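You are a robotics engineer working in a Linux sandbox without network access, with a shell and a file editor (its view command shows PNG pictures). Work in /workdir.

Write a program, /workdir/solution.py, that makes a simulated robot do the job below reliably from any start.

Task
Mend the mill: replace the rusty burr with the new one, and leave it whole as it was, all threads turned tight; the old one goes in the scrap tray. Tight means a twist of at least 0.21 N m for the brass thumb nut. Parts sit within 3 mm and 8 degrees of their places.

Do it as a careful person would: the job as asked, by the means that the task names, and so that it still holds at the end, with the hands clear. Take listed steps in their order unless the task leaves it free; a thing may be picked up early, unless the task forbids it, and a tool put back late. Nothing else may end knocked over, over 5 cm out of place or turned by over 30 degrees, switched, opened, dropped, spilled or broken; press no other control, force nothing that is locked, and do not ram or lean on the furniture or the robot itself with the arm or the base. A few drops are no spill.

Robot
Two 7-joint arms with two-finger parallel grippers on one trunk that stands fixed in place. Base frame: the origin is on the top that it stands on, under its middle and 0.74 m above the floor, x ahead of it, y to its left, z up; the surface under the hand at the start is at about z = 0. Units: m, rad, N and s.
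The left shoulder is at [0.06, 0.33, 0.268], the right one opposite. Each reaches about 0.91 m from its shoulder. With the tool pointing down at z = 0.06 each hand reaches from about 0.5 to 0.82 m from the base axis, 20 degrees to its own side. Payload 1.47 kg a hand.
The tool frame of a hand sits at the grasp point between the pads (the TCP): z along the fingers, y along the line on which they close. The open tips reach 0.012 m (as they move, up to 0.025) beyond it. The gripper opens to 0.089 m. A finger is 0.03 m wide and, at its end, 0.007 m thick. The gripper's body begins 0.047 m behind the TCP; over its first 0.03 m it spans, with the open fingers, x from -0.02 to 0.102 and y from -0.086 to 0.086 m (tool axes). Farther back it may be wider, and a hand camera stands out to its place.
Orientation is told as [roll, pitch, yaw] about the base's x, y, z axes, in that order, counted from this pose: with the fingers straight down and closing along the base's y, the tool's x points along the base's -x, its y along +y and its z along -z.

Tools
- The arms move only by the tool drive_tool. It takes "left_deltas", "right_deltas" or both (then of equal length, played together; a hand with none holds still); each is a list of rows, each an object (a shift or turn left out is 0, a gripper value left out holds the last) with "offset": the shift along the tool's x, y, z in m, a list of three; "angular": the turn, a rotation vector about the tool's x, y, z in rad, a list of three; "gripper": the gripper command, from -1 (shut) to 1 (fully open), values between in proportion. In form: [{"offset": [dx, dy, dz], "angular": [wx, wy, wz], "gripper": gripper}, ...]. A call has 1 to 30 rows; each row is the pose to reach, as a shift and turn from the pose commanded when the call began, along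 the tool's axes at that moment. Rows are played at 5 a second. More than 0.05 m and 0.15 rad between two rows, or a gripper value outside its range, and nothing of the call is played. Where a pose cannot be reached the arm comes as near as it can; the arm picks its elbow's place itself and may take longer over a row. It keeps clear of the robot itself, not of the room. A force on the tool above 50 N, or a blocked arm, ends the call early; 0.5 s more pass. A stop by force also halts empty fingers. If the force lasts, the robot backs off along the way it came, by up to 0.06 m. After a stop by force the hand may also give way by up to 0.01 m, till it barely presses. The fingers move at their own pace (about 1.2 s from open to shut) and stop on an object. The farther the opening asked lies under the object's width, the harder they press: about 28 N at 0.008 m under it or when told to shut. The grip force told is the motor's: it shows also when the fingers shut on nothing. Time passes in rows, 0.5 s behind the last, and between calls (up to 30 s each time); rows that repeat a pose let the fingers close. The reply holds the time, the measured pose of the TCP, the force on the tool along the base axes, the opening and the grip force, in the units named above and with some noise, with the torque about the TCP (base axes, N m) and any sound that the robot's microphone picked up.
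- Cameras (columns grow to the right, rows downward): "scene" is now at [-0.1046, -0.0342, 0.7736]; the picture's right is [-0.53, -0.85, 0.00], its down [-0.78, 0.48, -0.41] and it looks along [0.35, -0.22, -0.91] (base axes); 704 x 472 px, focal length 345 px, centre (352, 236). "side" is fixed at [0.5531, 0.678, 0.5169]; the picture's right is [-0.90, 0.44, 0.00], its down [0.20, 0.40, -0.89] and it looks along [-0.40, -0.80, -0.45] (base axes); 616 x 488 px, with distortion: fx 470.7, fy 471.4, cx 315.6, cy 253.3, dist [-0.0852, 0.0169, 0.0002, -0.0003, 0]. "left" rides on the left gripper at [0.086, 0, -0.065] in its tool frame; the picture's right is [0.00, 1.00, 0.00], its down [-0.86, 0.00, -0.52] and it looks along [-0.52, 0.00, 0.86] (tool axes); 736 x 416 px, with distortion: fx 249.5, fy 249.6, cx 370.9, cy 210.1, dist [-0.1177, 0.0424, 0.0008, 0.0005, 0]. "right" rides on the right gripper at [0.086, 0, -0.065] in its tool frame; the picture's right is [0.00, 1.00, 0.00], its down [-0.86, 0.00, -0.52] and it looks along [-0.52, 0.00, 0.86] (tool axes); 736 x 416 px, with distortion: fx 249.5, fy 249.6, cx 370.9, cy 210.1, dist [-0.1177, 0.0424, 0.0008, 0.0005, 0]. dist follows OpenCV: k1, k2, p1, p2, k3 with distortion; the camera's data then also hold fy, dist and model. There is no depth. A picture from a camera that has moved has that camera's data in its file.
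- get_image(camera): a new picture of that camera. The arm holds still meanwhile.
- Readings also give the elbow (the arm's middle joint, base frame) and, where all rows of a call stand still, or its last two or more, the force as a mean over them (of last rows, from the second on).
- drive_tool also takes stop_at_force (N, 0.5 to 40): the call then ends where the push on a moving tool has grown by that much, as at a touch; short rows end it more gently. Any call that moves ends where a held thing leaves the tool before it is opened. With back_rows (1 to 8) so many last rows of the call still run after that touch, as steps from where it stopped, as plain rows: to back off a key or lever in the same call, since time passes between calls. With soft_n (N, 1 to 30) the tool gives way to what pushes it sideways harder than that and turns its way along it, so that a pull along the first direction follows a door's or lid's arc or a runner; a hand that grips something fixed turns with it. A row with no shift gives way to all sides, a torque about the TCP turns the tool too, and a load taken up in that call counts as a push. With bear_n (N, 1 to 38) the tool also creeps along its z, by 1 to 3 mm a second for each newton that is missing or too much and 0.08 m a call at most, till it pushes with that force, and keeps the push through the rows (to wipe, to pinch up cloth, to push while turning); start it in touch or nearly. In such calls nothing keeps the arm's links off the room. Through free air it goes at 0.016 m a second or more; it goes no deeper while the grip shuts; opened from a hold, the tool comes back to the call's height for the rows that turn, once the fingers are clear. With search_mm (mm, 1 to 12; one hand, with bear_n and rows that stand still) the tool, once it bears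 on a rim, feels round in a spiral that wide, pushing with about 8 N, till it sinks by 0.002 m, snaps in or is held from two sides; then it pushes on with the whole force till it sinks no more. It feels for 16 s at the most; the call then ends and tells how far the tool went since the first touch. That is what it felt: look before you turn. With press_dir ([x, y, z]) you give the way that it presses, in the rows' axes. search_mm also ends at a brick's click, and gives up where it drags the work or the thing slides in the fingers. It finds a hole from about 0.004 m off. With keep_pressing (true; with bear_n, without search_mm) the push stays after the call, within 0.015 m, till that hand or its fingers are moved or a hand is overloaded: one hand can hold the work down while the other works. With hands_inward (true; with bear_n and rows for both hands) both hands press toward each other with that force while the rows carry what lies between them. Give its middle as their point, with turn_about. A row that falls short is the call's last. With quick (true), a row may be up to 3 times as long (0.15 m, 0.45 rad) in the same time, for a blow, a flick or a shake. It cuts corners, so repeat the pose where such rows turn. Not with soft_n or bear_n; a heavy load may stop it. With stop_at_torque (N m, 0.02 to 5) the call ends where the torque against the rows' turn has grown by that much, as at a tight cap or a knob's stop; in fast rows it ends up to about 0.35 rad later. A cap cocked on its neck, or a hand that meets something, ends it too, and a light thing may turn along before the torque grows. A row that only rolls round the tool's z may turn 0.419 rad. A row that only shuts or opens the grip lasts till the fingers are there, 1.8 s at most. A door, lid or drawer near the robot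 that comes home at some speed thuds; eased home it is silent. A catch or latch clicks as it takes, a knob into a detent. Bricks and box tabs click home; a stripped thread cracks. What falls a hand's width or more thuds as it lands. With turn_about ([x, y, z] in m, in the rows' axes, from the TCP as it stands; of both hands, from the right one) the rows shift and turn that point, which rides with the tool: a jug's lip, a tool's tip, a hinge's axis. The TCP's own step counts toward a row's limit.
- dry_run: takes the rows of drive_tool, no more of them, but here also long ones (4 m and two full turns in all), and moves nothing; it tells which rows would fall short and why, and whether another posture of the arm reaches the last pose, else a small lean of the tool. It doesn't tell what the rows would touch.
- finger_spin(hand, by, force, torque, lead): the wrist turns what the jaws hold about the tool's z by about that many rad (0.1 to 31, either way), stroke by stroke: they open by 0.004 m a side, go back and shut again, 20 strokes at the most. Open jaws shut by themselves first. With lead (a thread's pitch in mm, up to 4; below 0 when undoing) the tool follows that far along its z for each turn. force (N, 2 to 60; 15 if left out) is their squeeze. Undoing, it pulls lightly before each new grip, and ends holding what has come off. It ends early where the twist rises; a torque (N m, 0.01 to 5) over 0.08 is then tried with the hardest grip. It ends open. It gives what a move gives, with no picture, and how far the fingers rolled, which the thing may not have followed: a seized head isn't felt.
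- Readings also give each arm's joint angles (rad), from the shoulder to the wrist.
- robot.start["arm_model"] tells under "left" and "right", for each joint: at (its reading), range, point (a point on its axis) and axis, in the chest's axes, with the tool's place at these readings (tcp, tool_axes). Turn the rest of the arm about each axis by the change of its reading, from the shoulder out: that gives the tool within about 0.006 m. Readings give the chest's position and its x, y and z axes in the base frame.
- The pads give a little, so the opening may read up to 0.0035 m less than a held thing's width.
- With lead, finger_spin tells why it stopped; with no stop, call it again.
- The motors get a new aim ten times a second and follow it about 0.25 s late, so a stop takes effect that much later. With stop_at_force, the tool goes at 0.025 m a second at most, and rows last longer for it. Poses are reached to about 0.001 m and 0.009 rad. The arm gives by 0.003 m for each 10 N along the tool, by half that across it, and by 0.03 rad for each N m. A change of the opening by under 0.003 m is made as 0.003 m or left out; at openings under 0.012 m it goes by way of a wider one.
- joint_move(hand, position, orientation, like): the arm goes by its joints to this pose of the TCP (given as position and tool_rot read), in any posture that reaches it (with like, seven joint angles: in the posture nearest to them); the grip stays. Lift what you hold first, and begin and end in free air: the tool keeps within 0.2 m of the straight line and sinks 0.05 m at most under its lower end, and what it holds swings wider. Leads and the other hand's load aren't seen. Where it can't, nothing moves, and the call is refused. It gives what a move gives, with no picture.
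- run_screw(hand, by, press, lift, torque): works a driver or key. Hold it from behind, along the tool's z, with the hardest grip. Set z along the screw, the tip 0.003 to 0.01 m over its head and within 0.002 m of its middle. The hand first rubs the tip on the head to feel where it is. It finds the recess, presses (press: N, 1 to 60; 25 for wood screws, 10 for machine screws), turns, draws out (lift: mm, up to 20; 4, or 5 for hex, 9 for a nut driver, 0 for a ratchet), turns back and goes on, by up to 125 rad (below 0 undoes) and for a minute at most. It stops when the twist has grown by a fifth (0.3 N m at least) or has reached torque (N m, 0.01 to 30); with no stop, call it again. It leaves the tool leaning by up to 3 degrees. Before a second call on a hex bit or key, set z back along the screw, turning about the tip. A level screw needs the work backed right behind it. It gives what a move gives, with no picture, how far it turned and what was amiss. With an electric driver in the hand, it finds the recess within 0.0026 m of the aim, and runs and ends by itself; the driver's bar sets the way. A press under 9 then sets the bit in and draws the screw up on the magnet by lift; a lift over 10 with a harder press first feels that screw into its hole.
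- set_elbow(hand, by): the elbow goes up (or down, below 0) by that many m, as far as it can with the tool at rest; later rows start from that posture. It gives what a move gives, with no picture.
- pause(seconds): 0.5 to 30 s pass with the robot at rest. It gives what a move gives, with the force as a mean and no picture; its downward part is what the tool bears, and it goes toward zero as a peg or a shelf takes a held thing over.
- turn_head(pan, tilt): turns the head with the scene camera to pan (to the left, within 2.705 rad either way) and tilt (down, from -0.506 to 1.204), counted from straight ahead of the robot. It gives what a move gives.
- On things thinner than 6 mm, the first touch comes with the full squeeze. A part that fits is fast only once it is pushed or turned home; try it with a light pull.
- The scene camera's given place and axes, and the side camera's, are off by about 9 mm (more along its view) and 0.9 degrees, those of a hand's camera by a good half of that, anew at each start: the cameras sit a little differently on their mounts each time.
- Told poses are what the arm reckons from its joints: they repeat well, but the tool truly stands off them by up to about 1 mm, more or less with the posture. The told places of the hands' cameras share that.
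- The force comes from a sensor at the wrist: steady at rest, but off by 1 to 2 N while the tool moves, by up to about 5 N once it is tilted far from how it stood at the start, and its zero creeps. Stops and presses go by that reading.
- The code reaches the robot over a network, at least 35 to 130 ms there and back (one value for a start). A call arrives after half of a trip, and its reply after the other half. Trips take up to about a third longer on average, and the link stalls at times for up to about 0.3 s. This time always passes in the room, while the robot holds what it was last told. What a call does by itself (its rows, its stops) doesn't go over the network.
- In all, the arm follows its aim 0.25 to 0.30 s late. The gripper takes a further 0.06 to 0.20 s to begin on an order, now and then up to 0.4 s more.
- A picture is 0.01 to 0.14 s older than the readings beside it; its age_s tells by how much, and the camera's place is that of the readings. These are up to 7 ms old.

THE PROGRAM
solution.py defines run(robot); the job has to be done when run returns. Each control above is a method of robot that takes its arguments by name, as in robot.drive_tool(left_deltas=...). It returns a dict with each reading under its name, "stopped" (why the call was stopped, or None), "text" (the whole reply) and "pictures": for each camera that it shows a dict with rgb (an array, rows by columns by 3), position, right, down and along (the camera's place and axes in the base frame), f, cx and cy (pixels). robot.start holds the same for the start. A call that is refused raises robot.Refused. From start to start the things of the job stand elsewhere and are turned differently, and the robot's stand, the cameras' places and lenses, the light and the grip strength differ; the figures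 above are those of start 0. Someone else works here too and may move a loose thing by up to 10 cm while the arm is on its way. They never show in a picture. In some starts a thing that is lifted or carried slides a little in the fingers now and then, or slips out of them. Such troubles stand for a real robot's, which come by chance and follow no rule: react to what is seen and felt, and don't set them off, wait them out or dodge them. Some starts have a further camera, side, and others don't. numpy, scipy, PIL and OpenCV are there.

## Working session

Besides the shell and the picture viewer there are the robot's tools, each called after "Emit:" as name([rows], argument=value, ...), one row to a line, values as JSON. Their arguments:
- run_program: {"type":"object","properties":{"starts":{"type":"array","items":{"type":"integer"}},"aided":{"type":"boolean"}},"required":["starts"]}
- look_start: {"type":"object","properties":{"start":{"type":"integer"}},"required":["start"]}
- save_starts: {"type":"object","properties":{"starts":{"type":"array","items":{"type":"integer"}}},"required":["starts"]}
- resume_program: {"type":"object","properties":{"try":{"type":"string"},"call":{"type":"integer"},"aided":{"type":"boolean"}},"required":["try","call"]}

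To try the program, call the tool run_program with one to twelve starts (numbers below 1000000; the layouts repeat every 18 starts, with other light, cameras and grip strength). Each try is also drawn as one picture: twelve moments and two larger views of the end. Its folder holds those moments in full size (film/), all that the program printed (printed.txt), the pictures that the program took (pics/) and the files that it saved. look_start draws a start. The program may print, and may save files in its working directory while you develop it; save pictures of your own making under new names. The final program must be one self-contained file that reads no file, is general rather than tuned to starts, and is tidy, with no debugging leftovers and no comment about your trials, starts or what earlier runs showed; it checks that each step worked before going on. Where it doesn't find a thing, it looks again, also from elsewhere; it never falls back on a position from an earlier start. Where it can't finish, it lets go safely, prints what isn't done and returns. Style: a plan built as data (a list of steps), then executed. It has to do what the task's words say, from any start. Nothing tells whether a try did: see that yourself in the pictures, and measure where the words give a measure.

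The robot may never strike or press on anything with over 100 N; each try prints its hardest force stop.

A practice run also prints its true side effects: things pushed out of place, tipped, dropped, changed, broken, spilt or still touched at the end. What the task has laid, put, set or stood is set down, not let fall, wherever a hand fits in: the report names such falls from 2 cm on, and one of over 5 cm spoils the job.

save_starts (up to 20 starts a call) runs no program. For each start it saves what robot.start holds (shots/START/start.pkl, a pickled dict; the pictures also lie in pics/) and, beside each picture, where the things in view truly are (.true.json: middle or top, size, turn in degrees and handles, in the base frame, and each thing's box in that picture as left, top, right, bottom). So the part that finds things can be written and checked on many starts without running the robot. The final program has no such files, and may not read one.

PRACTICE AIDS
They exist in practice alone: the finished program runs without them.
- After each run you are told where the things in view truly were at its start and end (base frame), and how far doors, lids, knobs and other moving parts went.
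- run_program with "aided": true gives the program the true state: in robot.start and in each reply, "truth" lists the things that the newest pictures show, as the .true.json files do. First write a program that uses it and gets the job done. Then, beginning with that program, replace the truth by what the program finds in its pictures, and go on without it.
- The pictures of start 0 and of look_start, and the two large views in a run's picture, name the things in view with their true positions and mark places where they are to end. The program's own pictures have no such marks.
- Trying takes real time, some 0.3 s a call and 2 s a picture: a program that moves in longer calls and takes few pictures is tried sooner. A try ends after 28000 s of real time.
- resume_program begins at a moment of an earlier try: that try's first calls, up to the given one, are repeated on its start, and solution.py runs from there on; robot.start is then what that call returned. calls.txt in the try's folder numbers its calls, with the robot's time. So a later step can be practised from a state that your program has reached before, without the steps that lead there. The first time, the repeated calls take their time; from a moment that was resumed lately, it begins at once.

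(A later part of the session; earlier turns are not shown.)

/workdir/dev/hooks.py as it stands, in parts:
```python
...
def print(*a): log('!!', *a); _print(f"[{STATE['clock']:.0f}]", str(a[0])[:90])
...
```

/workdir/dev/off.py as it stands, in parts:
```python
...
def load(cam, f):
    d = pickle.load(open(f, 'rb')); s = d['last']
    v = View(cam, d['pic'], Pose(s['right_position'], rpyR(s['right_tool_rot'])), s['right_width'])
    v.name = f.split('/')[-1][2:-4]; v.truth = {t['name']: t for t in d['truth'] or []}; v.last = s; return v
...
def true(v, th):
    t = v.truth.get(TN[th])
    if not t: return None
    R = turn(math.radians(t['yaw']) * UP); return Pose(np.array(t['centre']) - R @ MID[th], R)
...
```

```bash
cd /workdir; cat dev/off.py; ls runs/013_start15 | head -30; ls runs/013_start15/film; awk '{t=$1; gsub(/[\[\]]/,"",t); if (t+0>=560) print}' runs/013_start15/log.txt | cut -c1-150 | grep -v "travel\|pic " | head -150
```

```text
import glob, pickle, os, time, sys
for f in sorted(glob.glob('/workdir/src/[a-f]_*.py')): exec(compile(open(f).read(), f, 'exec'))
np.set_printoptions(precision=1, suppress=True, linewidth=200)
TN = {NUT: 'brass thumb nut', CRANK: 'mill crank', OLD_BURR: 'rusty burr', NEW_BURR: 'new burr', MILL: 'coffee mill', TRAY: 'scrap tray'}
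def rpyR(r): return Rotation.from_euler('xyz', r).as_matrix() @ FINGERS_DOWN
def load(cam, f):
    d = pickle.load(open(f, 'rb')); s = d['last']
    v = View(cam, d['pic'], Pose(s['right_position'], rpyR(s['right_tool_rot'])), s['right_width'])
    v.name = f.split('/')[-1][2:-4]; v.truth = {t['name']: t for t in d['truth'] or []}; v.last = s; return v
def files(run, *tags): return [f for t in tags for f in sorted(glob.glob(f'/workdir/runs/{run}/x_*{t}.pkl'))]
def true(v, th):
    t = v.truth.get(TN[th])
    if not t: return None
    R = turn(math.radians(t['yaw']) * UP); return Pose(np.array(t['centre']) - R @ MID[th], R)
MID = {NUT: (0, 0, 0.0085), CRANK: (0.038, 0, 0.021), OLD_BURR: (0, 0, 0.0285), NEW_BURR: (0, 0, 0.0285), MILL: (0, 0, 0.083), TRAY: (0, 0, 0.0125)}
def err(ps, v, th):
    t = v.truth[TN[th]]
    return np.r_[(ps.to_world(MID[th]) - t['centre']) * 1000, math.degrees(wrap(ps.yaw - math.radians(t['yaw']), th.period)) if th.period else 0, math.degrees(ps.tilt) - t['tilt']]
def draw(v, bodies, ctr=None, half=75, sc=2.5, mask=True, txt=''):
    c = v.project(bodies[0][1].to_world(bodies[0][0].middle) if ctr is None else ctr); x0 = int(np.clip(c[0] - half, 0, 736 - 2 * half)); y0 = int(np.clip(c[1] - half, 0, 416 - 2 * half))
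    im = 255 * (v.rgb / 255) ** 0.7
    if mask: im[..., 2] += 50 * (1 - v.clear())
    im = cv2.resize(im[y0:y0 + 2 * half, x0:x0 + 2 * half].clip(0, 255).astype(np.uint8), None, fx=sc, fy=sc, interpolation=cv2.INTER_CUBIC)
    for i, b in enumerate(bodies):
        for u in (v.outline(*b, bodies[:i] + bodies[i + 1:])[1] - (x0, y0) + 0.5) * sc - 0.5: cv2.circle(im, tuple(np.round(u * 8).astype(int).clip(-9999, 99999)), 7, (0, 255, 0), -1, cv2.LINE_AA, 3)
    cv2.putText(im, v.name + ' ' + txt, (4, 14), 0, 0.45, (255, 255, 0)); return im[:, :, ::-1]
def sheet(ims, cols, out='/workdir/v/m.png'):
    ims = list(ims)
    while len(ims) % cols: ims.append(ims[0] * 0)
    cv2.imwrite(out, np.vstack([np.hstack(ims[i:i + cols]) for i in range(0, len(ims), cols)]))
STARTS = [0, 1, 2, 3, 5, 8, 9, 10, 12, 13, 15, 16]
def whole(m): return [(MILL.shape, m), (CRANK.shape, m.raised(0.14)), (NUT.shape, m.raised(0.154))]
def cams():
    out = {}
    for s, (p, R, t, mp, my) in pickle.load(open('/workdir/dev/cams.pkl', 'rb')).items():
        c = Camera(); c.mount = Pose(p, R); c.table = t; out[s] = c, standing(*mp, my)
    return out
calls.txt
film
film.png
log.txt
pics
printed.txt
solution.py
state_lay_aside.pkl
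state_park_left_arm.pkl
state_scrap.pkl
state_seat_burr.pkl
state_seat_crank.pkl
state_survey.pkl
state_withdraw.pkl
x_001_views_from.pkl
x_002_views_from.pkl
x_003_views_from.pkl
x_004_survey.pkl
x_005_survey.pkl
x_006_survey.pkl
x_007_views_from.pkl
x_008_views_from.pkl
x_009_views_from.pkl
x_010_confirm.pkl
x_011_confirm.pkl
x_012_confirm.pkl
x_013_set_down.pkl
x_014_confirm.pkl
x_015_confirm.pkl
x_016_confirm.pkl
00_0s.png
01_40s.png
02_90s.png
03_128s.png
04_180s.png
05_252s.png
06_359s.png
07_494s.png
08_691s.png
09_807s.png
10_944s.png
11_1072s.png
[562]     recognise new burr (452,-462,23) y130 t105 err(-1.0,-0.7,2.0,11.3,4.2) credit 0.41 4.9s
[570]   #333 set_jaws/1 p(455.1,-445.4,246.0) tw1.60 ln(0.00,-0.00) F(-0.1,-0.1,0.4) Tz0.02 w40.8 q3=-0.3 
[573]     track new burr (452,-462,23) y130 t105 err(-0.8,-0.8,2.0,11.4,4.2) credit 0.47 0.1s
[578]   #336 touch/17 p(504.5,-458.4,72.9) tw0.36 ln(-0.21,0.56) F(-0.8,0.2,0.5) Tz0.04 w40.8 q3=-0.4 
[578]     track new burr (452,-462,23) y131 t105 err(-0.8,-0.7,2.0,12.3,4.2) credit 0.39 0.2s
[581]   #338 touch/9 p(503.4,-458.2,32.6) tw0.36 ln(-0.21,0.57) F(-0.7,0.3,0.5) Tz0.06 w40.8 q3=-0.4 
[581]     track new burr (452,-462,23) y132 t105 err(-0.4,-0.7,2.0,12.5,4.2) credit 0.33 0.2s
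[582]   #340 touch/1 p(503.5,-458.2,32.8) tw0.36 ln(-0.21,0.57) F(-0.8,0.2,0.7) Tz0.05 w40.8 q3=-0.4 
[584]   #341 set_jaws/1 p(504.5,-458.6,32.9) tw0.36 ln(-0.21,0.57) F(-1.0,0.9,1.1) Tz0.04 w22.4 q3=-0.4 
[586]   #342 touch/8 p(504.6,-458.1,73.3) tw0.36 ln(-0.21,0.56) F(-0.7,0.2,-1.6) Tz0.05 w22.4 q3=-0.4 
[587]   #343 line/2 p(548.0,-454.7,138.2) tw0.33 ln(-0.19,0.57) F(-0.7,-0.1,-2.0) Tz0.03 w22.4 q3=-0.4 
[587]     track new burr (498,-458,131) y133 t106 err(1.7,0.7,2.9,14.9,5.3) credit 0.46 0.1s
[589]   #346 line/2 p(548.5,-455.1,180.1) tw0.33 ln(-0.20,0.57) F(-0.7,0.0,-1.6) Tz0.03 w22.4 q3=-0.4 
[595]   #348 line/2 p(585.5,-321.9,131.2) tw-1.65 ln(-1.07,0.08) F(0.7,-0.7,-3.3) Tz-0.07 w22.4 q3=-0.8 
[597]   #349 line/3 p(580.8,-391.7,82.7) tw-1.51 ln(-1.06,-0.06) F(0.7,-0.4,-2.7) Tz-0.06 w22.1 q3=-0.8 
[600]   #350 touch/15 p(580.9,-391.9,52.6) tw-1.51 ln(-1.07,-0.06) F(0.9,-0.7,-1.5) Tz-0.05 w22.1 q3=-0.8 S 12: the force on the tool changed by as mu
[601]   #351 set_jaws/1 p(580.9,-391.9,52.6) tw-1.51 ln(-1.07,-0.06) F(0.6,-0.7,-1.2) Tz-0.07 w39.7 q3=-0.8 
[603]   #352 release/6 p(584.8,-321.6,130.9) tw-1.65 ln(-1.06,0.08) F(0.7,-0.7,-1.1) Tz-0.08 w39.7 q3=-0.8 
[603]     track new burr (580,-412,0) y-71 t0 err(-0.4,0.1,-0.5,0.3,0.0) credit 0.61 0.1s
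[610]   #355 straighten/0 p(585.0,-321.7,329.7) tw-0.00 ln(0.00,0.00) F(-0.4,0.3,0.0) Tz0.04 w39.7 q3=-0.0 
[611]   #357 set_jaws/1 p(585.1,-321.7,329.9) tw-0.00 ln(0.00,0.00) F(-0.3,0.1,0.2) Tz0.03 w39.7 q3=-0.0 
[613]     track new burr (580,-412,0) y-70 t0 err(-0.1,-0.3,-0.5,1.1,0.0) credit 0.66 0.2s
[617]   #360 touch/17 p(580.0,-412.1,95.6) tw-0.03 ln(0.00,0.00) F(-0.2,-0.1,0.2) Tz0.03 w39.7 q3=-0.1 
[617]     track new burr (580,-412,0) y-71 t0 err(-0.4,0.1,-0.5,-0.3,0.0) credit 0.67 0.2s
[620]   #362 touch/9 p(579.6,-411.9,55.7) tw-0.03 ln(-0.00,-0.00) F(-0.5,0.2,0.5) Tz0.03 w39.7 q3=-0.1 
[620]     track new burr (580,-412,0) y-71 t0 err(-0.2,0.3,-0.5,-0.1,0.0) credit 0.56 0.2s
[621]   #364 touch/1 p(579.6,-411.9,55.9) tw-0.03 ln(-0.00,-0.00) F(-0.5,0.2,0.4) Tz0.04 w39.7 q3=-0.1 
[623]   #365 set_jaws/1 p(580.2,-411.2,56.2) tw-0.04 ln(-0.00,-0.00) F(-0.4,0.0,0.3) Tz0.04 w23.2 q3=-0.1 
[625]   #366 touch/9 p(579.5,-411.0,95.9) tw-0.04 ln(-0.00,-0.00) F(-0.3,0.5,-1.3) Tz0.02 w23.2 q3=-0.1 
[627]   #367 line/5 p(578.6,-410.9,259.5) tw-0.04 ln(-0.00,-0.00) F(-0.4,0.3,-1.9) Tz0.03 w23.2 q3=-0.1 
[632]   #369 line/1 p(229.2,60.4,233.0) tw0.15 ln(-0.01,-0.01) F(-0.2,0.0,-1.4) Tz0.03 w23.2 q3=0.5 
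[632]     track new burr (229,59,177) y15 t0 err(-0.1,-0.5,0.2,-0.4,0.4) credit 0.52 0.1s
[632]     track mill (230,60,0) y-105 t0 err(0.6,-0.0,0.0,-0.3,0.0) credit 0.67 0.1s
[634]   #371 line/1 p(230.5,60.9,233.7) tw0.15 ln(0.00,-0.01) F(-0.4,0.4,-1.5) Tz0.03 w23.2 q3=0.5 
[640]   #372 touch/30 p(229.9,61.4,150.9) tw0.15 ln(0.00,-0.01) F(-0.5,-0.2,-1.4) Tz0.03 w22.4 q3=0.6 S 30: the force on the tool changed by as much a
[642]   #373 set_jaws/1 p(229.9,61.5,151.0) tw0.15 ln(0.00,-0.01) F(-0.3,-0.2,0.4) Tz0.03 w40.0 q3=0.6 
[644]   #374 release/8 p(230.1,59.6,270.8) tw0.15 ln(0.00,-0.02) F(-0.6,0.2,0.2) Tz0.03 w40.0 q3=0.5 
[645]   #375 line/2 p(229.6,59.1,199.2) tw0.15 ln(0.00,-0.01) F(-0.4,0.3,-0.3) Tz0.04 w40.0 q3=0.5 
[645]     track new burr (230,61,96) y5 t1 err(-0.4,1.4,1.4,-2.4,0.7) credit 0.40 0.2s
[645] == seat_crank
[647]   #378 set_jaws/1 p(229.7,59.1,199.6) tw0.15 ln(0.00,-0.01) F(-0.3,0.1,-0.2) Tz0.03 w50.9 q3=0.5 
[648]   #379 line/1 p(229.9,59.4,220.2) tw0.15 ln(0.00,-0.01) F(-0.3,0.2,0.0) Tz0.03 w50.9 q3=0.5 
[654]   #381 line/2 p(511.6,-267.1,147.3) tw-1.41 ln(-0.00,-0.00) F(-0.7,0.2,0.5) Tz0.02 w50.9 q3=0.1 
[654]     track crank (512,-267,0) y107 t0 err(0.3,0.6,-0.0,0.1,0.0) credit 0.74 0.2s
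[658]   #383 touch/17 p(512.3,-266.7,66.5) tw-1.41 ln(-0.00,-0.00) F(-0.3,0.3,0.3) Tz0.04 w50.9 q3=0.1 
[658]     track crank (512,-267,0) y107 t0 err(-0.2,-0.0,-0.0,0.1,0.0) credit 0.68 0.2s
[661]   #385 touch/9 p(512.0,-267.5,26.4) tw-1.41 ln(-0.00,-0.00) F(-0.2,0.3,0.4) Tz0.03 w50.9 q3=0.1 
[661]     track crank (512,-267,0) y107 t0 err(-0.1,0.0,-0.0,0.1,0.0) credit 0.48 0.2s
[662]   #387 touch/1 p(512.0,-267.5,26.6) tw-1.41 ln(-0.00,-0.00) F(-0.2,0.2,0.3) Tz0.03 w50.9 q3=0.1 
[664]   #388 set_jaws/1 p(512.0,-267.5,26.6) tw-1.41 ln(-0.00,-0.00) F(-0.1,0.1,0.4) Tz0.03 w33.3 q3=0.1 
[666]   #389 touch/8 p(511.9,-267.3,66.1) tw-1.41 ln(-0.00,-0.00) F(-0.6,0.7,-0.5) Tz0.02 w33.3 q3=0.1 
[668]   #390 line/5 p(512.1,-267.3,240.3) tw-1.41 ln(0.00,0.00) F(-0.3,0.2,-0.9) Tz0.03 w33.3 q3=0.1 
[669] !! setback: the part slipped in the fingers
[670]   #392 set_jaws/1 p(491.7,-197.4,239.9) tw-1.19 ln(-0.00,-0.00) F(-0.6,0.0,0.2) Tz0.03 w0.0 q3=0.2 
[672]   #393 set_jaws/1 p(491.7,-197.4,239.9) tw-1.19 ln(-0.00,-0.00) F(-0.7,-0.1,0.2) Tz0.03 w49.3 q3=0.2 
[681]     recognise crank (466,-306,19) y105 t163 err(0.7,0.1,1.1,0.3,0.2) credit 0.46 9.2s
[700]     recognise crank (465,-307,18) y105 t162 err(-0.0,-0.8,0.5,-0.3,-0.7) credit 0.59 11.2s
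[700]   #412 dry right hand would fall short: row 11, 12, 13, 14 (row 11: joint 2, 7 at its end (1 is at the shoulder); short by 0.002 m and 0.628 rad
[700]   #413 dry right hand would fall short: row 11, 12, 13, 14, 15 (row 11: the arm would meet the robot's body; short by 0.001 m and 1.082 rad; ano
[700]   #414 dry right hand would fall short: row 10, 11, 12, 13, 14 (row 10: joint 2, 7 at its end (1 is at the shoulder); short by 0.001 m and 0.541
[700]   #415 dry right hand would fall short: row 10, 11, 12, 13 (row 10: joint 2, 7 at its end (1 is at the shoulder); short by 0.001 m and 0.436 rad
[700]   #416 dry right hand would fall short: row 10, 11, 12, 13 (row 10: joint 2, 7 at its end (1 is at the shoulder); short by 0.001 m and 0.367 rad
[700]   #417 dry right hand would fall short: row 12, 13, 14, 15 (row 12: the arm would meet the robot's body; short by 0.0 m and 1.117 rad; another p
[713]   #419 set_jaws/1 p(444.7,-219.6,125.6) tw-1.60 ln(0.00,0.00) F(0.1,0.2,0.4) Tz0.03 w49.3 q3=0.5 
[715]     track crank (465,-307,18) y105 t162 err(0.4,-0.5,0.5,-0.3,-0.7) credit 0.54 0.1s
[719]   #422 touch/16 p(460.6,-291.7,70.5) tw-1.41 ln(-0.59,-0.10) F(0.4,-0.4,-0.8) Tz-0.01 w49.3 q3=0.7 
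[719]     track crank (465,-307,18) y105 t162 err(0.4,-0.5,0.5,-0.3,-0.7) credit 0.47 0.1s
[722]   #424 touch/9 p(460.9,-291.7,30.8) tw-1.41 ln(-0.59,-0.10) F(0.6,-0.9,-0.5) Tz-0.01 w49.3 q3=0.6 
[722]     track crank (465,-306,18) y105 t162 err(0.1,-0.3,0.5,-0.3,-0.7) credit 0.36 0.2s
[723]   #426 touch/1 p(460.9,-291.9,30.6) tw-1.41 ln(-0.59,-0.10) F(0.7,-0.9,-0.5) Tz-0.02 w49.3 q3=0.6 
[724]   #427 set_jaws/1 p(460.8,-291.5,30.6) tw-1.41 ln(-0.59,-0.10) F(0.3,-0.6,-0.3) Tz-0.02 w33.3 q3=0.6 
[727]   #428 touch/9 p(460.5,-291.1,70.6) tw-1.41 ln(-0.59,-0.10) F(0.3,-0.5,-1.8) Tz0.0 w33.3 q3=0.6 
[728]   #429 line/2 p(448.7,-247.7,136.7) tw-1.52 ln(-0.60,-0.03) F(0.4,-0.5,-1.6) Tz0.0 w33.3 q3=0.7 
[728]     track crank (453,-263,124) y104 t163 err(-0.5,-0.5,0.1,0.3,-0.1) credit 0.48 0.1s
[733]   #433 line/3 p(496.7,-280.6,68.7) tw-1.79 ln(0.51,-0.11) F(-1.3,1.8,0.4) Tz-0.08 w33.3 q3=0.3 
[736]   #434 touch/16 p(497.1,-280.2,36.3) tw-1.79 ln(0.51,-0.11) F(-0.9,1.6,1.8) Tz-0.04 w33.3 q3=0.3 S 14: the force on the tool changed by as much 
[738]   #435 set_jaws/1 p(497.1,-280.2,36.2) tw-1.79 ln(0.51,-0.11) F(-1.0,1.6,1.6) Tz-0.05 w50.9 q3=0.3 
[740]   #436 release/7 p(491.7,-319.4,145.8) tw-1.70 ln(0.52,-0.07) F(-1.2,1.3,1.3) Tz-0.06 w50.9 q3=0.3 
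[740]     track crank (499,-273,17) y87 t99 err(-3.7,-25.9,42.2,1.5,-64.5) credit 0.15 0.1s
[749]     recognise crank (499,-264,18) y84 t162 err(-0.0,-0.8,1.0,-0.5,-1.1) credit 0.50 13.7s
[773]     recognise crank (499,-264,18) y85 t162 err(-0.3,-0.4,0.5,-0.3,-0.7) credit 0.56 9.9s
[788]   #457 straighten/0 p(510.5,-175.4,330.4) tw-0.00 ln(-0.00,-0.00) F(-0.4,0.5,0.1) Tz0.02 w50.9 q3=0.3 
[789]   #459 set_jaws/1 p(510.5,-175.4,330.4) tw-0.00 ln(-0.00,-0.00) F(-0.4,0.5,0.1) Tz0.02 w50.9 q3=0.3 
[792]     track crank (499,-264,18) y85 t162 err(-0.2,-0.2,0.5,-0.4,-0.7) credit 0.61 0.2s
[797]   #462 touch/16 p(499.1,-252.5,70.1) tw1.30 ln(-0.43,0.12) F(0.1,-0.4,-0.6) Tz0.01 w50.9 q3=0.3 
[797]     track crank (499,-264,18) y85 t162 err(-0.4,-0.5,0.5,-0.4,-0.7) credit 0.60 0.2s
[799]   #464 touch/9 p(498.9,-252.1,30.4) tw1.30 ln(-0.43,0.12) F(0.1,-0.1,-0.3) Tz0.01 w50.9 q3=0.3 
[799]     track crank (499,-264,18) y85 t162 err(-0.3,-0.6,0.5,-0.2,-0.7) credit 0.21 0.2s
[799] !! setback: the crank is not where it was
[802]   #466 set_jaws/1 p(498.7,-252.2,30.2) tw1.30 ln(-0.43,0.12) F(0.1,-0.2,-0.3) Tz0.01 w68.8 q3=0.3 
[804]   #467 touch/8 p(498.7,-251.7,70.6) tw1.30 ln(-0.43,0.12) F(-0.1,-0.5,-0.3) Tz0.01 w68.8 q3=0.3 
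[805]   #469 line/1 p(498.3,-252.0,100.4) tw1.30 ln(-0.43,0.12) F(0.6,-0.3,-0.2) Tz-0.02 w68.8 q3=0.3 
[814]     recognise crank (499,-264,18) y85 t162 err(-0.4,-0.6,0.5,-0.4,-0.6) credit 0.54 13.9s
[831]   #479 set_jaws/1 p(498.4,-263.6,127.7) tw-1.60 ln(0.00,0.00) F(-0.5,0.5,0.6) Tz0.02 w50.9 q3=0.2 
[838]     track crank (499,-264,18) y85 t162 err(-0.1,-0.7,0.5,-0.4,-0.6) credit 0.59 0.2s
[843]   #483 touch/17 p(499.1,-253.5,71.1) tw1.30 ln(-0.43,0.12) F(0.3,-0.4,-0.1) Tz0.0 w50.9 q3=0.4 
[843]     track crank (498,-263,18) y85 t162 err(-0.6,0.0,0.5,-0.4,-0.6) credit 0.59 0.2s
[845]   #485 touch/9 p(499.3,-252.2,30.7) tw1.31 ln(-0.43,0.12) F(0.5,-0.2,-0.6) Tz-0.01 w50.9 q3=0.4 
[845]     track crank (497,-264,18) y84 t162 err(-1.4,-0.4,0.5,-1.3,-0.6) credit 0.24 0.2s
[845] !! setback: the crank is not where it was
[847]   #487 set_jaws/1 p(499.3,-252.2,30.7) tw1.31 ln(-0.44,0.13) F(0.1,-0.5,-0.1) Tz0.01 w68.8 q3=0.4 
[849]   #488 touch/8 p(500.2,-252.1,70.6) tw1.31 ln(-0.44,0.13) F(0.4,-0.1,-0.5) Tz-0.01 w68.8 q3=0.4 
[850]   #490 line/1 p(499.6,-251.7,99.6) tw1.31 ln(-0.44,0.13) F(0.4,-0.4,-0.3) Tz-0.01 w68.8 q3=0.4 
[859]     recognise crank (498,-264,17) y85 t163 err(-0.7,-0.4,-0.3,-0.5,-0.3) credit 0.53 10.4s
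[873]   #500 set_jaws/1 p(499.1,-263.0,127.5) tw-1.60 ln(0.00,0.00) F(-0.5,0.4,0.6) Tz0.02 w50.9 q3=0.3 
[880]     track crank (498,-265,17) y85 t163 err(-0.8,-1.2,-0.3,-0.4,-0.3) credit 0.59 0.1s
[884]   #504 touch/17 p(500.1,-251.8,71.7) tw1.30 ln(-0.43,0.12) F(0.3,-0.6,-0.1) Tz0.0 w50.9 q3=0.5 
[884]     track crank (499,-265,17) y85 t163 err(-0.3,-1.3,-0.3,-0.4,-0.3) credit 0.57 0.1s
[887]   #506 touch/9 p(500.2,-252.1,31.3) tw1.30 ln(-0.44,0.12) F(0.3,-0.3,0.0) Tz0.0 w50.9 q3=0.5 
[887]     track crank (498,-263,17) y84 t163 err(-0.7,-0.1,-0.3,-0.6,-0.3) credit 0.13 0.2s
[887] !! setback: the crank is not where it was
[888]   #508 set_jaws/1 p(500.2,-252.1,31.4) tw1.30 ln(-0.43,0.12) F(0.2,-0.4,-0.1) Tz0.01 w68.8 q3=0.5 
[891]   #509 touch/9 p(500.6,-252.5,72.2) tw1.30 ln(-0.44,0.12) F(0.1,-0.5,-0.1) Tz0.0 w68.8 q3=0.5 
[892]   #511 line/1 p(500.2,-252.4,100.1) tw1.30 ln(-0.44,0.12) F(0.1,-0.6,-0.4) Tz0.01 w68.8 q3=0.5 
[901]     recognise crank (499,-264,18) y84 t162 err(-0.3,-0.7,0.8,-0.6,-0.8) credit 0.51 11.5s
[916]   #521 set_jaws/1 p(498.5,-264.0,127.8) tw-1.60 ln(0.00,0.00) F(-0.6,0.0,0.3) Tz0.03 w50.9 q3=0.4 
[923]     track crank (499,-264,18) y85 t162 err(-0.4,-0.5,0.8,-0.5,-0.8) credit 0.60 0.2s
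[927]   #525 touch/16 p(499.1,-252.2,70.8) tw1.30 ln(-0.43,0.13) F(0.4,-0.1,0.1) Tz0.0 w50.9 q3=0.7 
[927]     track crank (499,-263,18) y85 t162 err(-0.4,0.6,0.8,-0.3,-0.8) credit 0.58 0.2s
[930]   #527 touch/9 p(499.1,-251.5,31.3) tw1.31 ln(-0.43,0.12) F(0.4,-0.2,-0.1) Tz0.0 w50.9 q3=0.6 
[930]     track crank (499,-269,18) y85 t162 err(-0.3,-5.2,0.8,-0.1,-0.8) credit 0.10 0.2s
[930] !! setback: the crank is not where it was
[931]   #529 set_jaws/1 p(498.9,-251.5,31.3) tw1.31 ln(-0.43,0.12) F(0.5,-0.2,0.0) Tz-0.01 w68.8 q3=0.6 
[934]   #530 touch/8 p(499.7,-251.0,71.4) tw1.31 ln(-0.43,0.12) F(0.3,-0.2,-0.2) Tz-0.01 w68.8 q3=0.7 
[935]   #532 line/1 p(498.8,-251.6,99.3) tw1.31 ln(-0.43,0.12) F(0.4,-0.6,-0.3) Tz-0.02 w68.8 q3=0.7 
[944]     recognise crank (499,-264,18) y85 t163 err(-0.3,-0.3,-0.1,-0.4,-0.4) credit 0.53 12.8s
[960]   #542 set_jaws/1 p(498.7,-263.6,128.4) tw-1.60 ln(0.00,0.00) F(0.0,0.1,0.3) Tz0.02 w50.9 q3=0.6 
[967]     track crank (498,-264,18) y85 t163 err(-0.6,-0.7,-0.1,-0.4,-0.4) credit 0.60 0.1s
[972]   #546 touch/17 p(499.5,-253.3,70.7) tw1.30 ln(-0.44,0.12) F(0.3,-0.1,-0.5) Tz0.0 w50.9 q3=0.8 
[972]     track crank (499,-265,18) y85 t163 err(-0.2,-1.3,-0.1,-0.4,-0.4) credit 0.61 0.2s
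[974]   #548 touch/9 p(499.6,-253.3,30.8) tw1.30 ln(-0.44,0.12) F(0.4,-0.1,-0.5) Tz-0.01 w50.9 q3=0.8 
[974]     track crank (498,-262,18) y84 t163 err(-0.6,0.9,-0.1,-1.1,-0.4) credit 0.11 0.2s
[974] !! setback: the crank is not where it was
[976]   #550 set_jaws/1 p(499.4,-253.5,30.6) tw1.30 ln(-0.44,0.12) F(0.6,-0.3,-0.2) Tz-0.02 w68.8 q3=0.8 
[978]   #551 touch/8 p(499.4,-253.5,70.3) tw1.30 ln(-0.44,0.12) F(0.2,-0.1,0.0) Tz0.0 w68.8 q3=0.8 
[979]   #553 line/1 p(499.7,-253.5,99.9) tw1.30 ln(-0.44,0.12) F(0.4,-0.6,-0.1) Tz-0.02 w68.8 q3=0.8 
[988]     recognise crank (499,-264,18) y85 t162 err(-0.4,-0.5,0.5,-0.5,-0.6) credit 0.54 15.1s
[1008]   #563 set_jaws/1 p(498.7,-264.7,127.4) tw-1.60 ln(-0.00,0.01) F(-0.4,0.5,0.4) Tz0.03 w50.9 q3=0.7 
[1015]     track crank (498,-264,18) y85 t162 err(-0.7,-0.2,0.5,-0.5,-0.6) credit 0.60 0.2s
[1019]   #567 touch/16 p(498.5,-252.6,70.4) tw1.30 ln(-0.44,0.13) F(0.4,-0.5,-0.3) Tz-0.01 w50.9 q3=1.0 
[1019]     track crank (498,-263,18) y85 t162 err(-0.6,0.6,0.5,-0.4,-0.6) credit 0.59 0.3s
[1022]   #569 touch/8 p(500.4,-250.2,30.7) tw1.30 ln(-0.43,0.13) F(0.3,-0.3,-0.2) Tz0.01 w50.9 q3=0.9 
[1022]     track crank (498,-264,18) y84 t162 err(-0.8,-0.2,0.5,-0.6,-0.6) credit 0.16 0.2s
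[1022] !! setback: the crank is not where it was
[1023]   #571 set_jaws/1 p(500.4,-250.4,30.9) tw1.31 ln(-0.43,0.12) F(0.1,-0.3,-0.3) Tz0.01 w68.8 q3=0.9 
[1026]   #572 touch/8 p(499.9,-251.3,70.8) tw1.31 ln(-0.43,0.12) F(0.5,-0.7,-0.1) Tz-0.03 w68.8 q3=1.0 
[1027]   #574 line/1 p(500.1,-251.1,99.8) tw1.31 ln(-0.43,0.12) F(0.3,-0.3,-0.3) Tz-0.01 w68.8 q3=1.0 
[1036]     recognise crank (498,-264,18) y85 t162 err(-0.5,-0.6,0.2,-0.4,-0.5) credit 0.57 13.6s
[1053]   #584 set_jaws/1 p(498.3,-262.5,128.1) tw-1.60 ln(-0.00,-0.01) F(-0.4,0.4,0.7) Tz0.03 w50.9 q3=1.0 
[1060]     track crank (499,-264,18) y85 t162 err(-0.3,-0.6,0.2,-0.3,-0.5) credit 0.59 0.2s
```

View /workdir/runs/013_start15/film/07_494s.png

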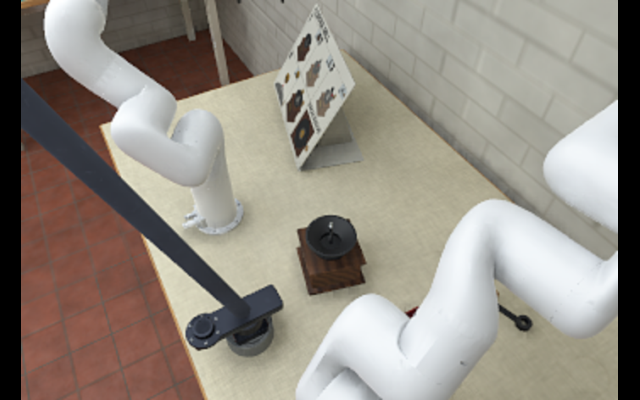

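```bash
cd /workdir; export OMP_NUM_THREADS=1; python3 - <<'E'
import pickle,glob,cv2,numpy as np
ims=[]
for n in (55,56,57,61,68,73):
    f=glob.glob(f'runs/013_start15/x_{n:03d}_*.pkl')[0]; d=pickle.load(open(f,'rb')); im=d['pic']['rgb'][:,:,::-1].copy(); cv2.putText(im,str(n),(5,20),0,0.7,(0,255,255),2); ims.append(im)
    print(n,[(t['name'],t['centre'],t.get('size')) for t in d['truth']])
cv2.imwrite('v/m.png',np.vstack([np.hstack(ims[i:i+2]) for i in (0,2,4)]))
E
```

```text
Traceback (most recent call last):
  File "<stdin>", line 5, in <module>
KeyError: 'centre'
```

View /workdir/v/m.png

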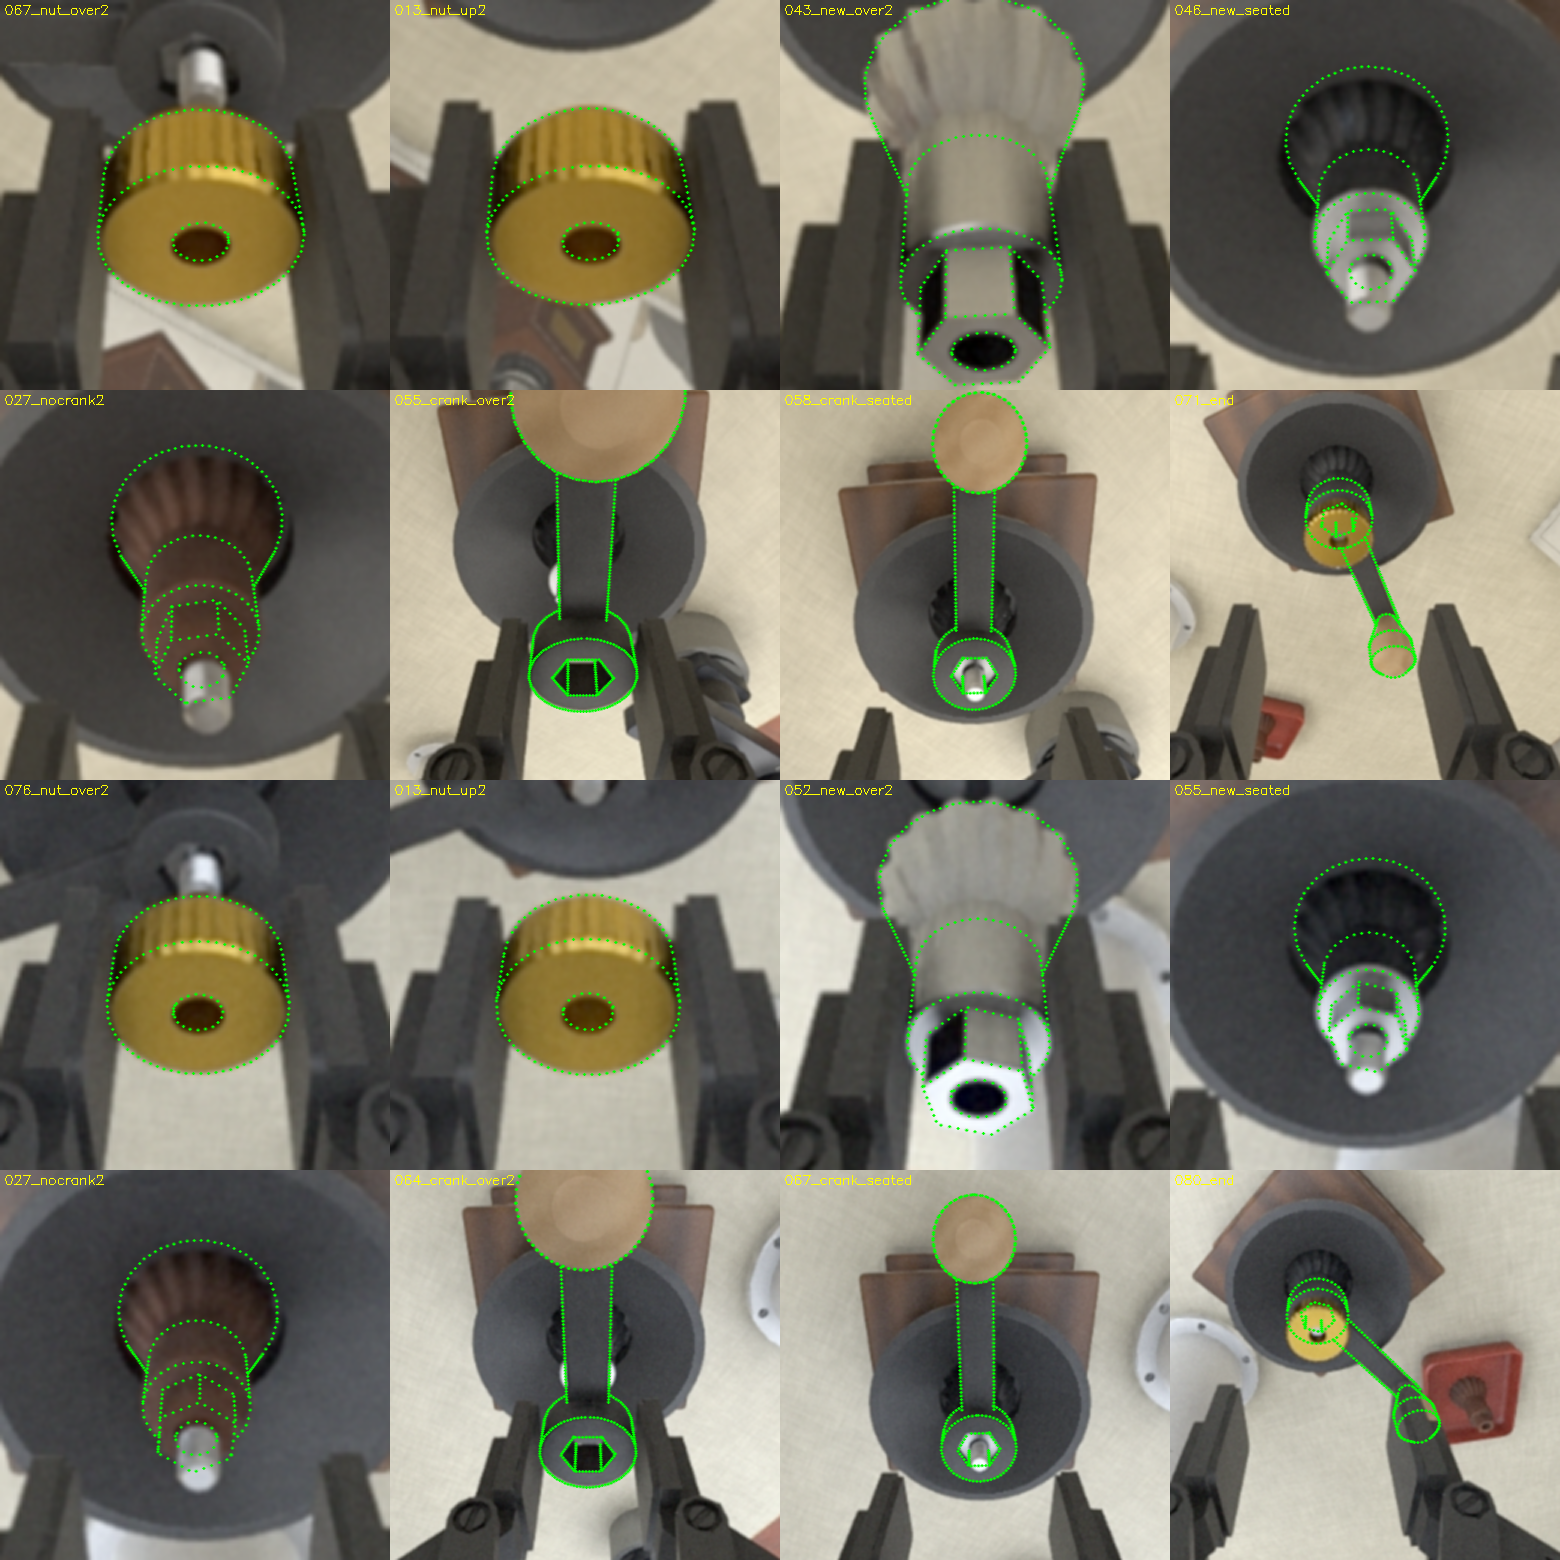

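```bash
cd /workdir; export OMP_NUM_THREADS=1; python3 - <<'E'
import pickle,glob,cv2,numpy as np
ims=[]
for n in (55,56,57,61,68,73):
    f=glob.glob(f'runs/013_start15/x_{n:03d}_*.pkl')[0]; d=pickle.load(open(f,'rb')); im=d['pic']['rgb'][:,:,::-1].copy(); cv2.putText(im,str(n),(5,20),0,0.7,(0,255,255),2); ims.append(im)
    print(n,[(t['name'],t.get('centre') or t.get('top'),t.get('size')) for t in d['truth']])
cv2.imwrite('v/m.png',np.vstack([np.hstack(ims[i:i+2]) for i in (0,2,4)]))
E
python3 - <<'E'
import json,glob
for s in sorted(glob.glob('/workdir/shots/*'),key=lambda x:int(x.split('/')[-1])):
    seen={}
    for f in glob.glob(s+'/pics/*.true.json')+glob.glob(s+'/*.true.json'):
        d=json.load(open(f)); L=d if isinstance(d,list) else d.get('things') or d
        for t in L: seen[t['name']]=t
    print(s.split('/')[-1],{k:(v.get('centre') or v.get('top'),v.get('size'),v.get('yaw')) for k,v in seen.items() if k not in('brass thumb nut','mill crank','rusty burr','new burr','coffee mill','scrap tray')})
E
```

```text
55 [('coffee mill', [0.229, 0.06, 0.083], [0.132, 0.132, 0.165]), ('new burr', [0.48, -0.459, 0.014], [0.042, 0.042, 0.057]), ('mill crank', [0.501, -0.231, 0.021], [0.106, 0.033, 0.042]), ('brass thumb nut', [0.499, -0.052, 0.009], [0.03, 0.03, 0.017]), ('rusty burr', [0.292, -0.188, 0.033], [0.042, 0.042, 0.057]), ('scrap', [0.29, -0.19, 0.004], [0.114, 0.094]), ('scrap tray', [0.29, -0.19, 0.013], [0.12, 0.1, 0.025]), ('leaflet', [0.46, 0.543, 0.133], [0.42, 0.193, 0.265])]
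56 [('coffee mill', [0.229, 0.06, 0.083], [0.132, 0.132, 0.165]), ('new burr', [0.48, -0.459, 0.014], [0.042, 0.042, 0.057]), ('mill crank', [0.501, -0.231, 0.021], [0.106, 0.033, 0.042]), ('brass thumb nut', [0.499, -0.052, 0.009], [0.03, 0.03, 0.017]), ('rusty burr', [0.292, -0.188, 0.033], [0.042, 0.042, 0.057]), ('scrap', [0.29, -0.19, 0.004], [0.114, 0.094]), ('scrap tray', [0.29, -0.19, 0.013], [0.12, 0.1, 0.025]), ('leaflet', [0.46, 0.543, 0.133], [0.42, 0.193, 0.265])]
57 [('coffee mill', [0.229, 0.06, 0.083], [0.132, 0.132, 0.165]), ('new burr', [0.48, -0.459, 0.014], [0.042, 0.042, 0.057]), ('mill crank', [0.501, -0.231, 0.021], [0.106, 0.033, 0.042]), ('brass thumb nut', [0.499, -0.052, 0.009], [0.03, 0.03, 0.017]), ('rusty burr', [0.292, -0.188, 0.033], [0.042, 0.042, 0.057]), ('scrap', [0.29, -0.19, 0.004], [0.114, 0.094]), ('scrap tray', [0.29, -0.19, 0.013], [0.12, 0.1, 0.025]), ('leaflet', [0.46, 0.543, 0.133], [0.42, 0.193, 0.265])]
61 [('coffee mill', [0.229, 0.06, 0.083], [0.132, 0.132, 0.165]), ('new burr', [0.48, -0.459, 0.014], [0.042, 0.042, 0.057]), ('mill crank', [0.501, -0.231, 0.021], [0.106, 0.033, 0.042]), ('brass thumb nut', [0.499, -0.052, 0.009], [0.03, 0.03, 0.017]), ('rusty burr', [0.292, -0.188, 0.033], [0.042, 0.042, 0.057]), ('scrap', [0.29, -0.19, 0.004], [0.114, 0.094]), ('leaflet', [0.46, 0.543, 0.133], [0.42, 0.193, 0.265])]
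68 [('coffee mill', [0.229, 0.06, 0.083], [0.132, 0.132, 0.165]), ('new burr', [0.48, -0.459, 0.014], [0.042, 0.042, 0.057]), ('mill crank', [0.501, -0.231, 0.021], [0.106, 0.033, 0.042]), ('brass thumb nut', [0.499, -0.052, 0.009], [0.03, 0.03, 0.017]), ('rusty burr', [0.292, -0.188, 0.033], [0.042, 0.042, 0.057]), ('scrap', [0.29, -0.19, 0.004], [0.114, 0.094]), ('leaflet', [0.46, 0.543, 0.133], [0.42, 0.193, 0.265])]
73 [('coffee mill', [0.229, 0.06, 0.083], [0.132, 0.132, 0.165]), ('new burr', [0.48, -0.459, 0.014], [0.042, 0.042, 0.057]), ('mill crank', [0.501, -0.231, 0.021], [0.106, 0.033, 0.042]), ('brass thumb nut', [0.499, -0.052, 0.009], [0.03, 0.03, 0.017]), ('rusty burr', [0.292, -0.188, 0.033], [0.042, 0.042, 0.057]), ('scrap', [0.29, -0.19, 0.004], [0.114, 0.094]), ('scrap tray', [0.29, -0.19, 0.013], [0.12, 0.1, 0.025]), ('leaflet', [0.46, 0.543, 0.133], [0.42, 0.193, 0.265])]
0 {'scrap': ([0.24, -0.49, 0.004], [0.114, 0.094], -90.0), 'leaflet': ([0.533, 0.096, 0.133], [0.42, 0.193, 0.265], -97.0)}
1 {'scrap': ([0.34, -0.24, 0.004], [0.114, 0.094], -90.0), 'leaflet': ([0.525, 0.313, 0.133], [0.42, 0.193, 0.265], -92.0)}
2 {'scrap': ([0.34, -0.49, 0.004], [0.114, 0.094], -90.0), 'leaflet': ([0.587, 0.058, 0.133], [0.42, 0.193, 0.265], -103.0)}
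3 {'scrap': ([0.336, -0.176, 0.004], [0.114, 0.094], -146.0)}
4 {'scrap': ([0.309, -0.474, 0.004], [0.114, 0.094], 175.0), 'leaflet': ([0.531, 0.166, 0.133], [0.42, 0.193, 0.265], -99.0)}
5 {'scrap': ([0.29, -0.54, 0.004], [0.114, 0.094], -90.0), 'leaflet': ([0.583, -0.025, 0.133], [0.42, 0.193, 0.265], -83.0)}
6 {'scrap': ([0.263, -0.446, 0.004], [0.114, 0.094], 125.0), 'leaflet': ([0.598, 0.012, 0.133], [0.42, 0.193, 0.265], -85.0)}
7 {'scrap': ([0.34, -0.49, 0.004], [0.114, 0.094], -90.0), 'leaflet': ([0.588, 0.157, 0.133], [0.42, 0.193, 0.265], -104.0)}
8 {'scrap': ([0.24, -0.39, 0.004], [0.114, 0.094], -90.0)}
9 {'scrap': ([0.33, -0.442, 0.004], [0.114, 0.094], 84.0), 'leaflet': ([0.487, 0.097, 0.133], [0.42, 0.193, 0.265], -78.0)}
10 {'scrap': ([0.396, -0.268, 0.004], [0.114, 0.094], 124.0), 'leaflet': ([0.618, 0.123, 0.133], [0.42, 0.193, 0.265], -110.0)}
11 {'scrap': ([0.352, -0.096, 0.004], [0.114, 0.094], 99.0), 'leaflet': ([0.565, 0.382, 0.133], [0.42, 0.193, 0.265], -104.0)}
12 {'scrap': ([0.34, -0.14, 0.004], [0.114, 0.094], -90.0)}
13 {'scrap': ([0.24, -0.49, 0.004], [0.114, 0.094], -90.0), 'leaflet': ([0.479, 0.213, 0.133], [0.42, 0.193, 0.265], -90.0)}
14 {'scrap': ([0.262, -0.276, 0.004], [0.114, 0.094], 92.0), 'leaflet': ([0.487, 0.189, 0.133], [0.42, 0.193, 0.265], -102.0)}
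15 {'scrap': ([0.29, -0.19, 0.004], [0.114, 0.094], -90.0)}
16 {'scrap': ([0.29, -0.44, 0.004], [0.114, 0.094], -90.0)}
17 {'scrap': ([0.34, -0.14, 0.004], [0.114, 0.094], -90.0), 'leaflet': ([0.507, 0.467, 0.133], [0.42, 0.193, 0.265], -107.0)}
```

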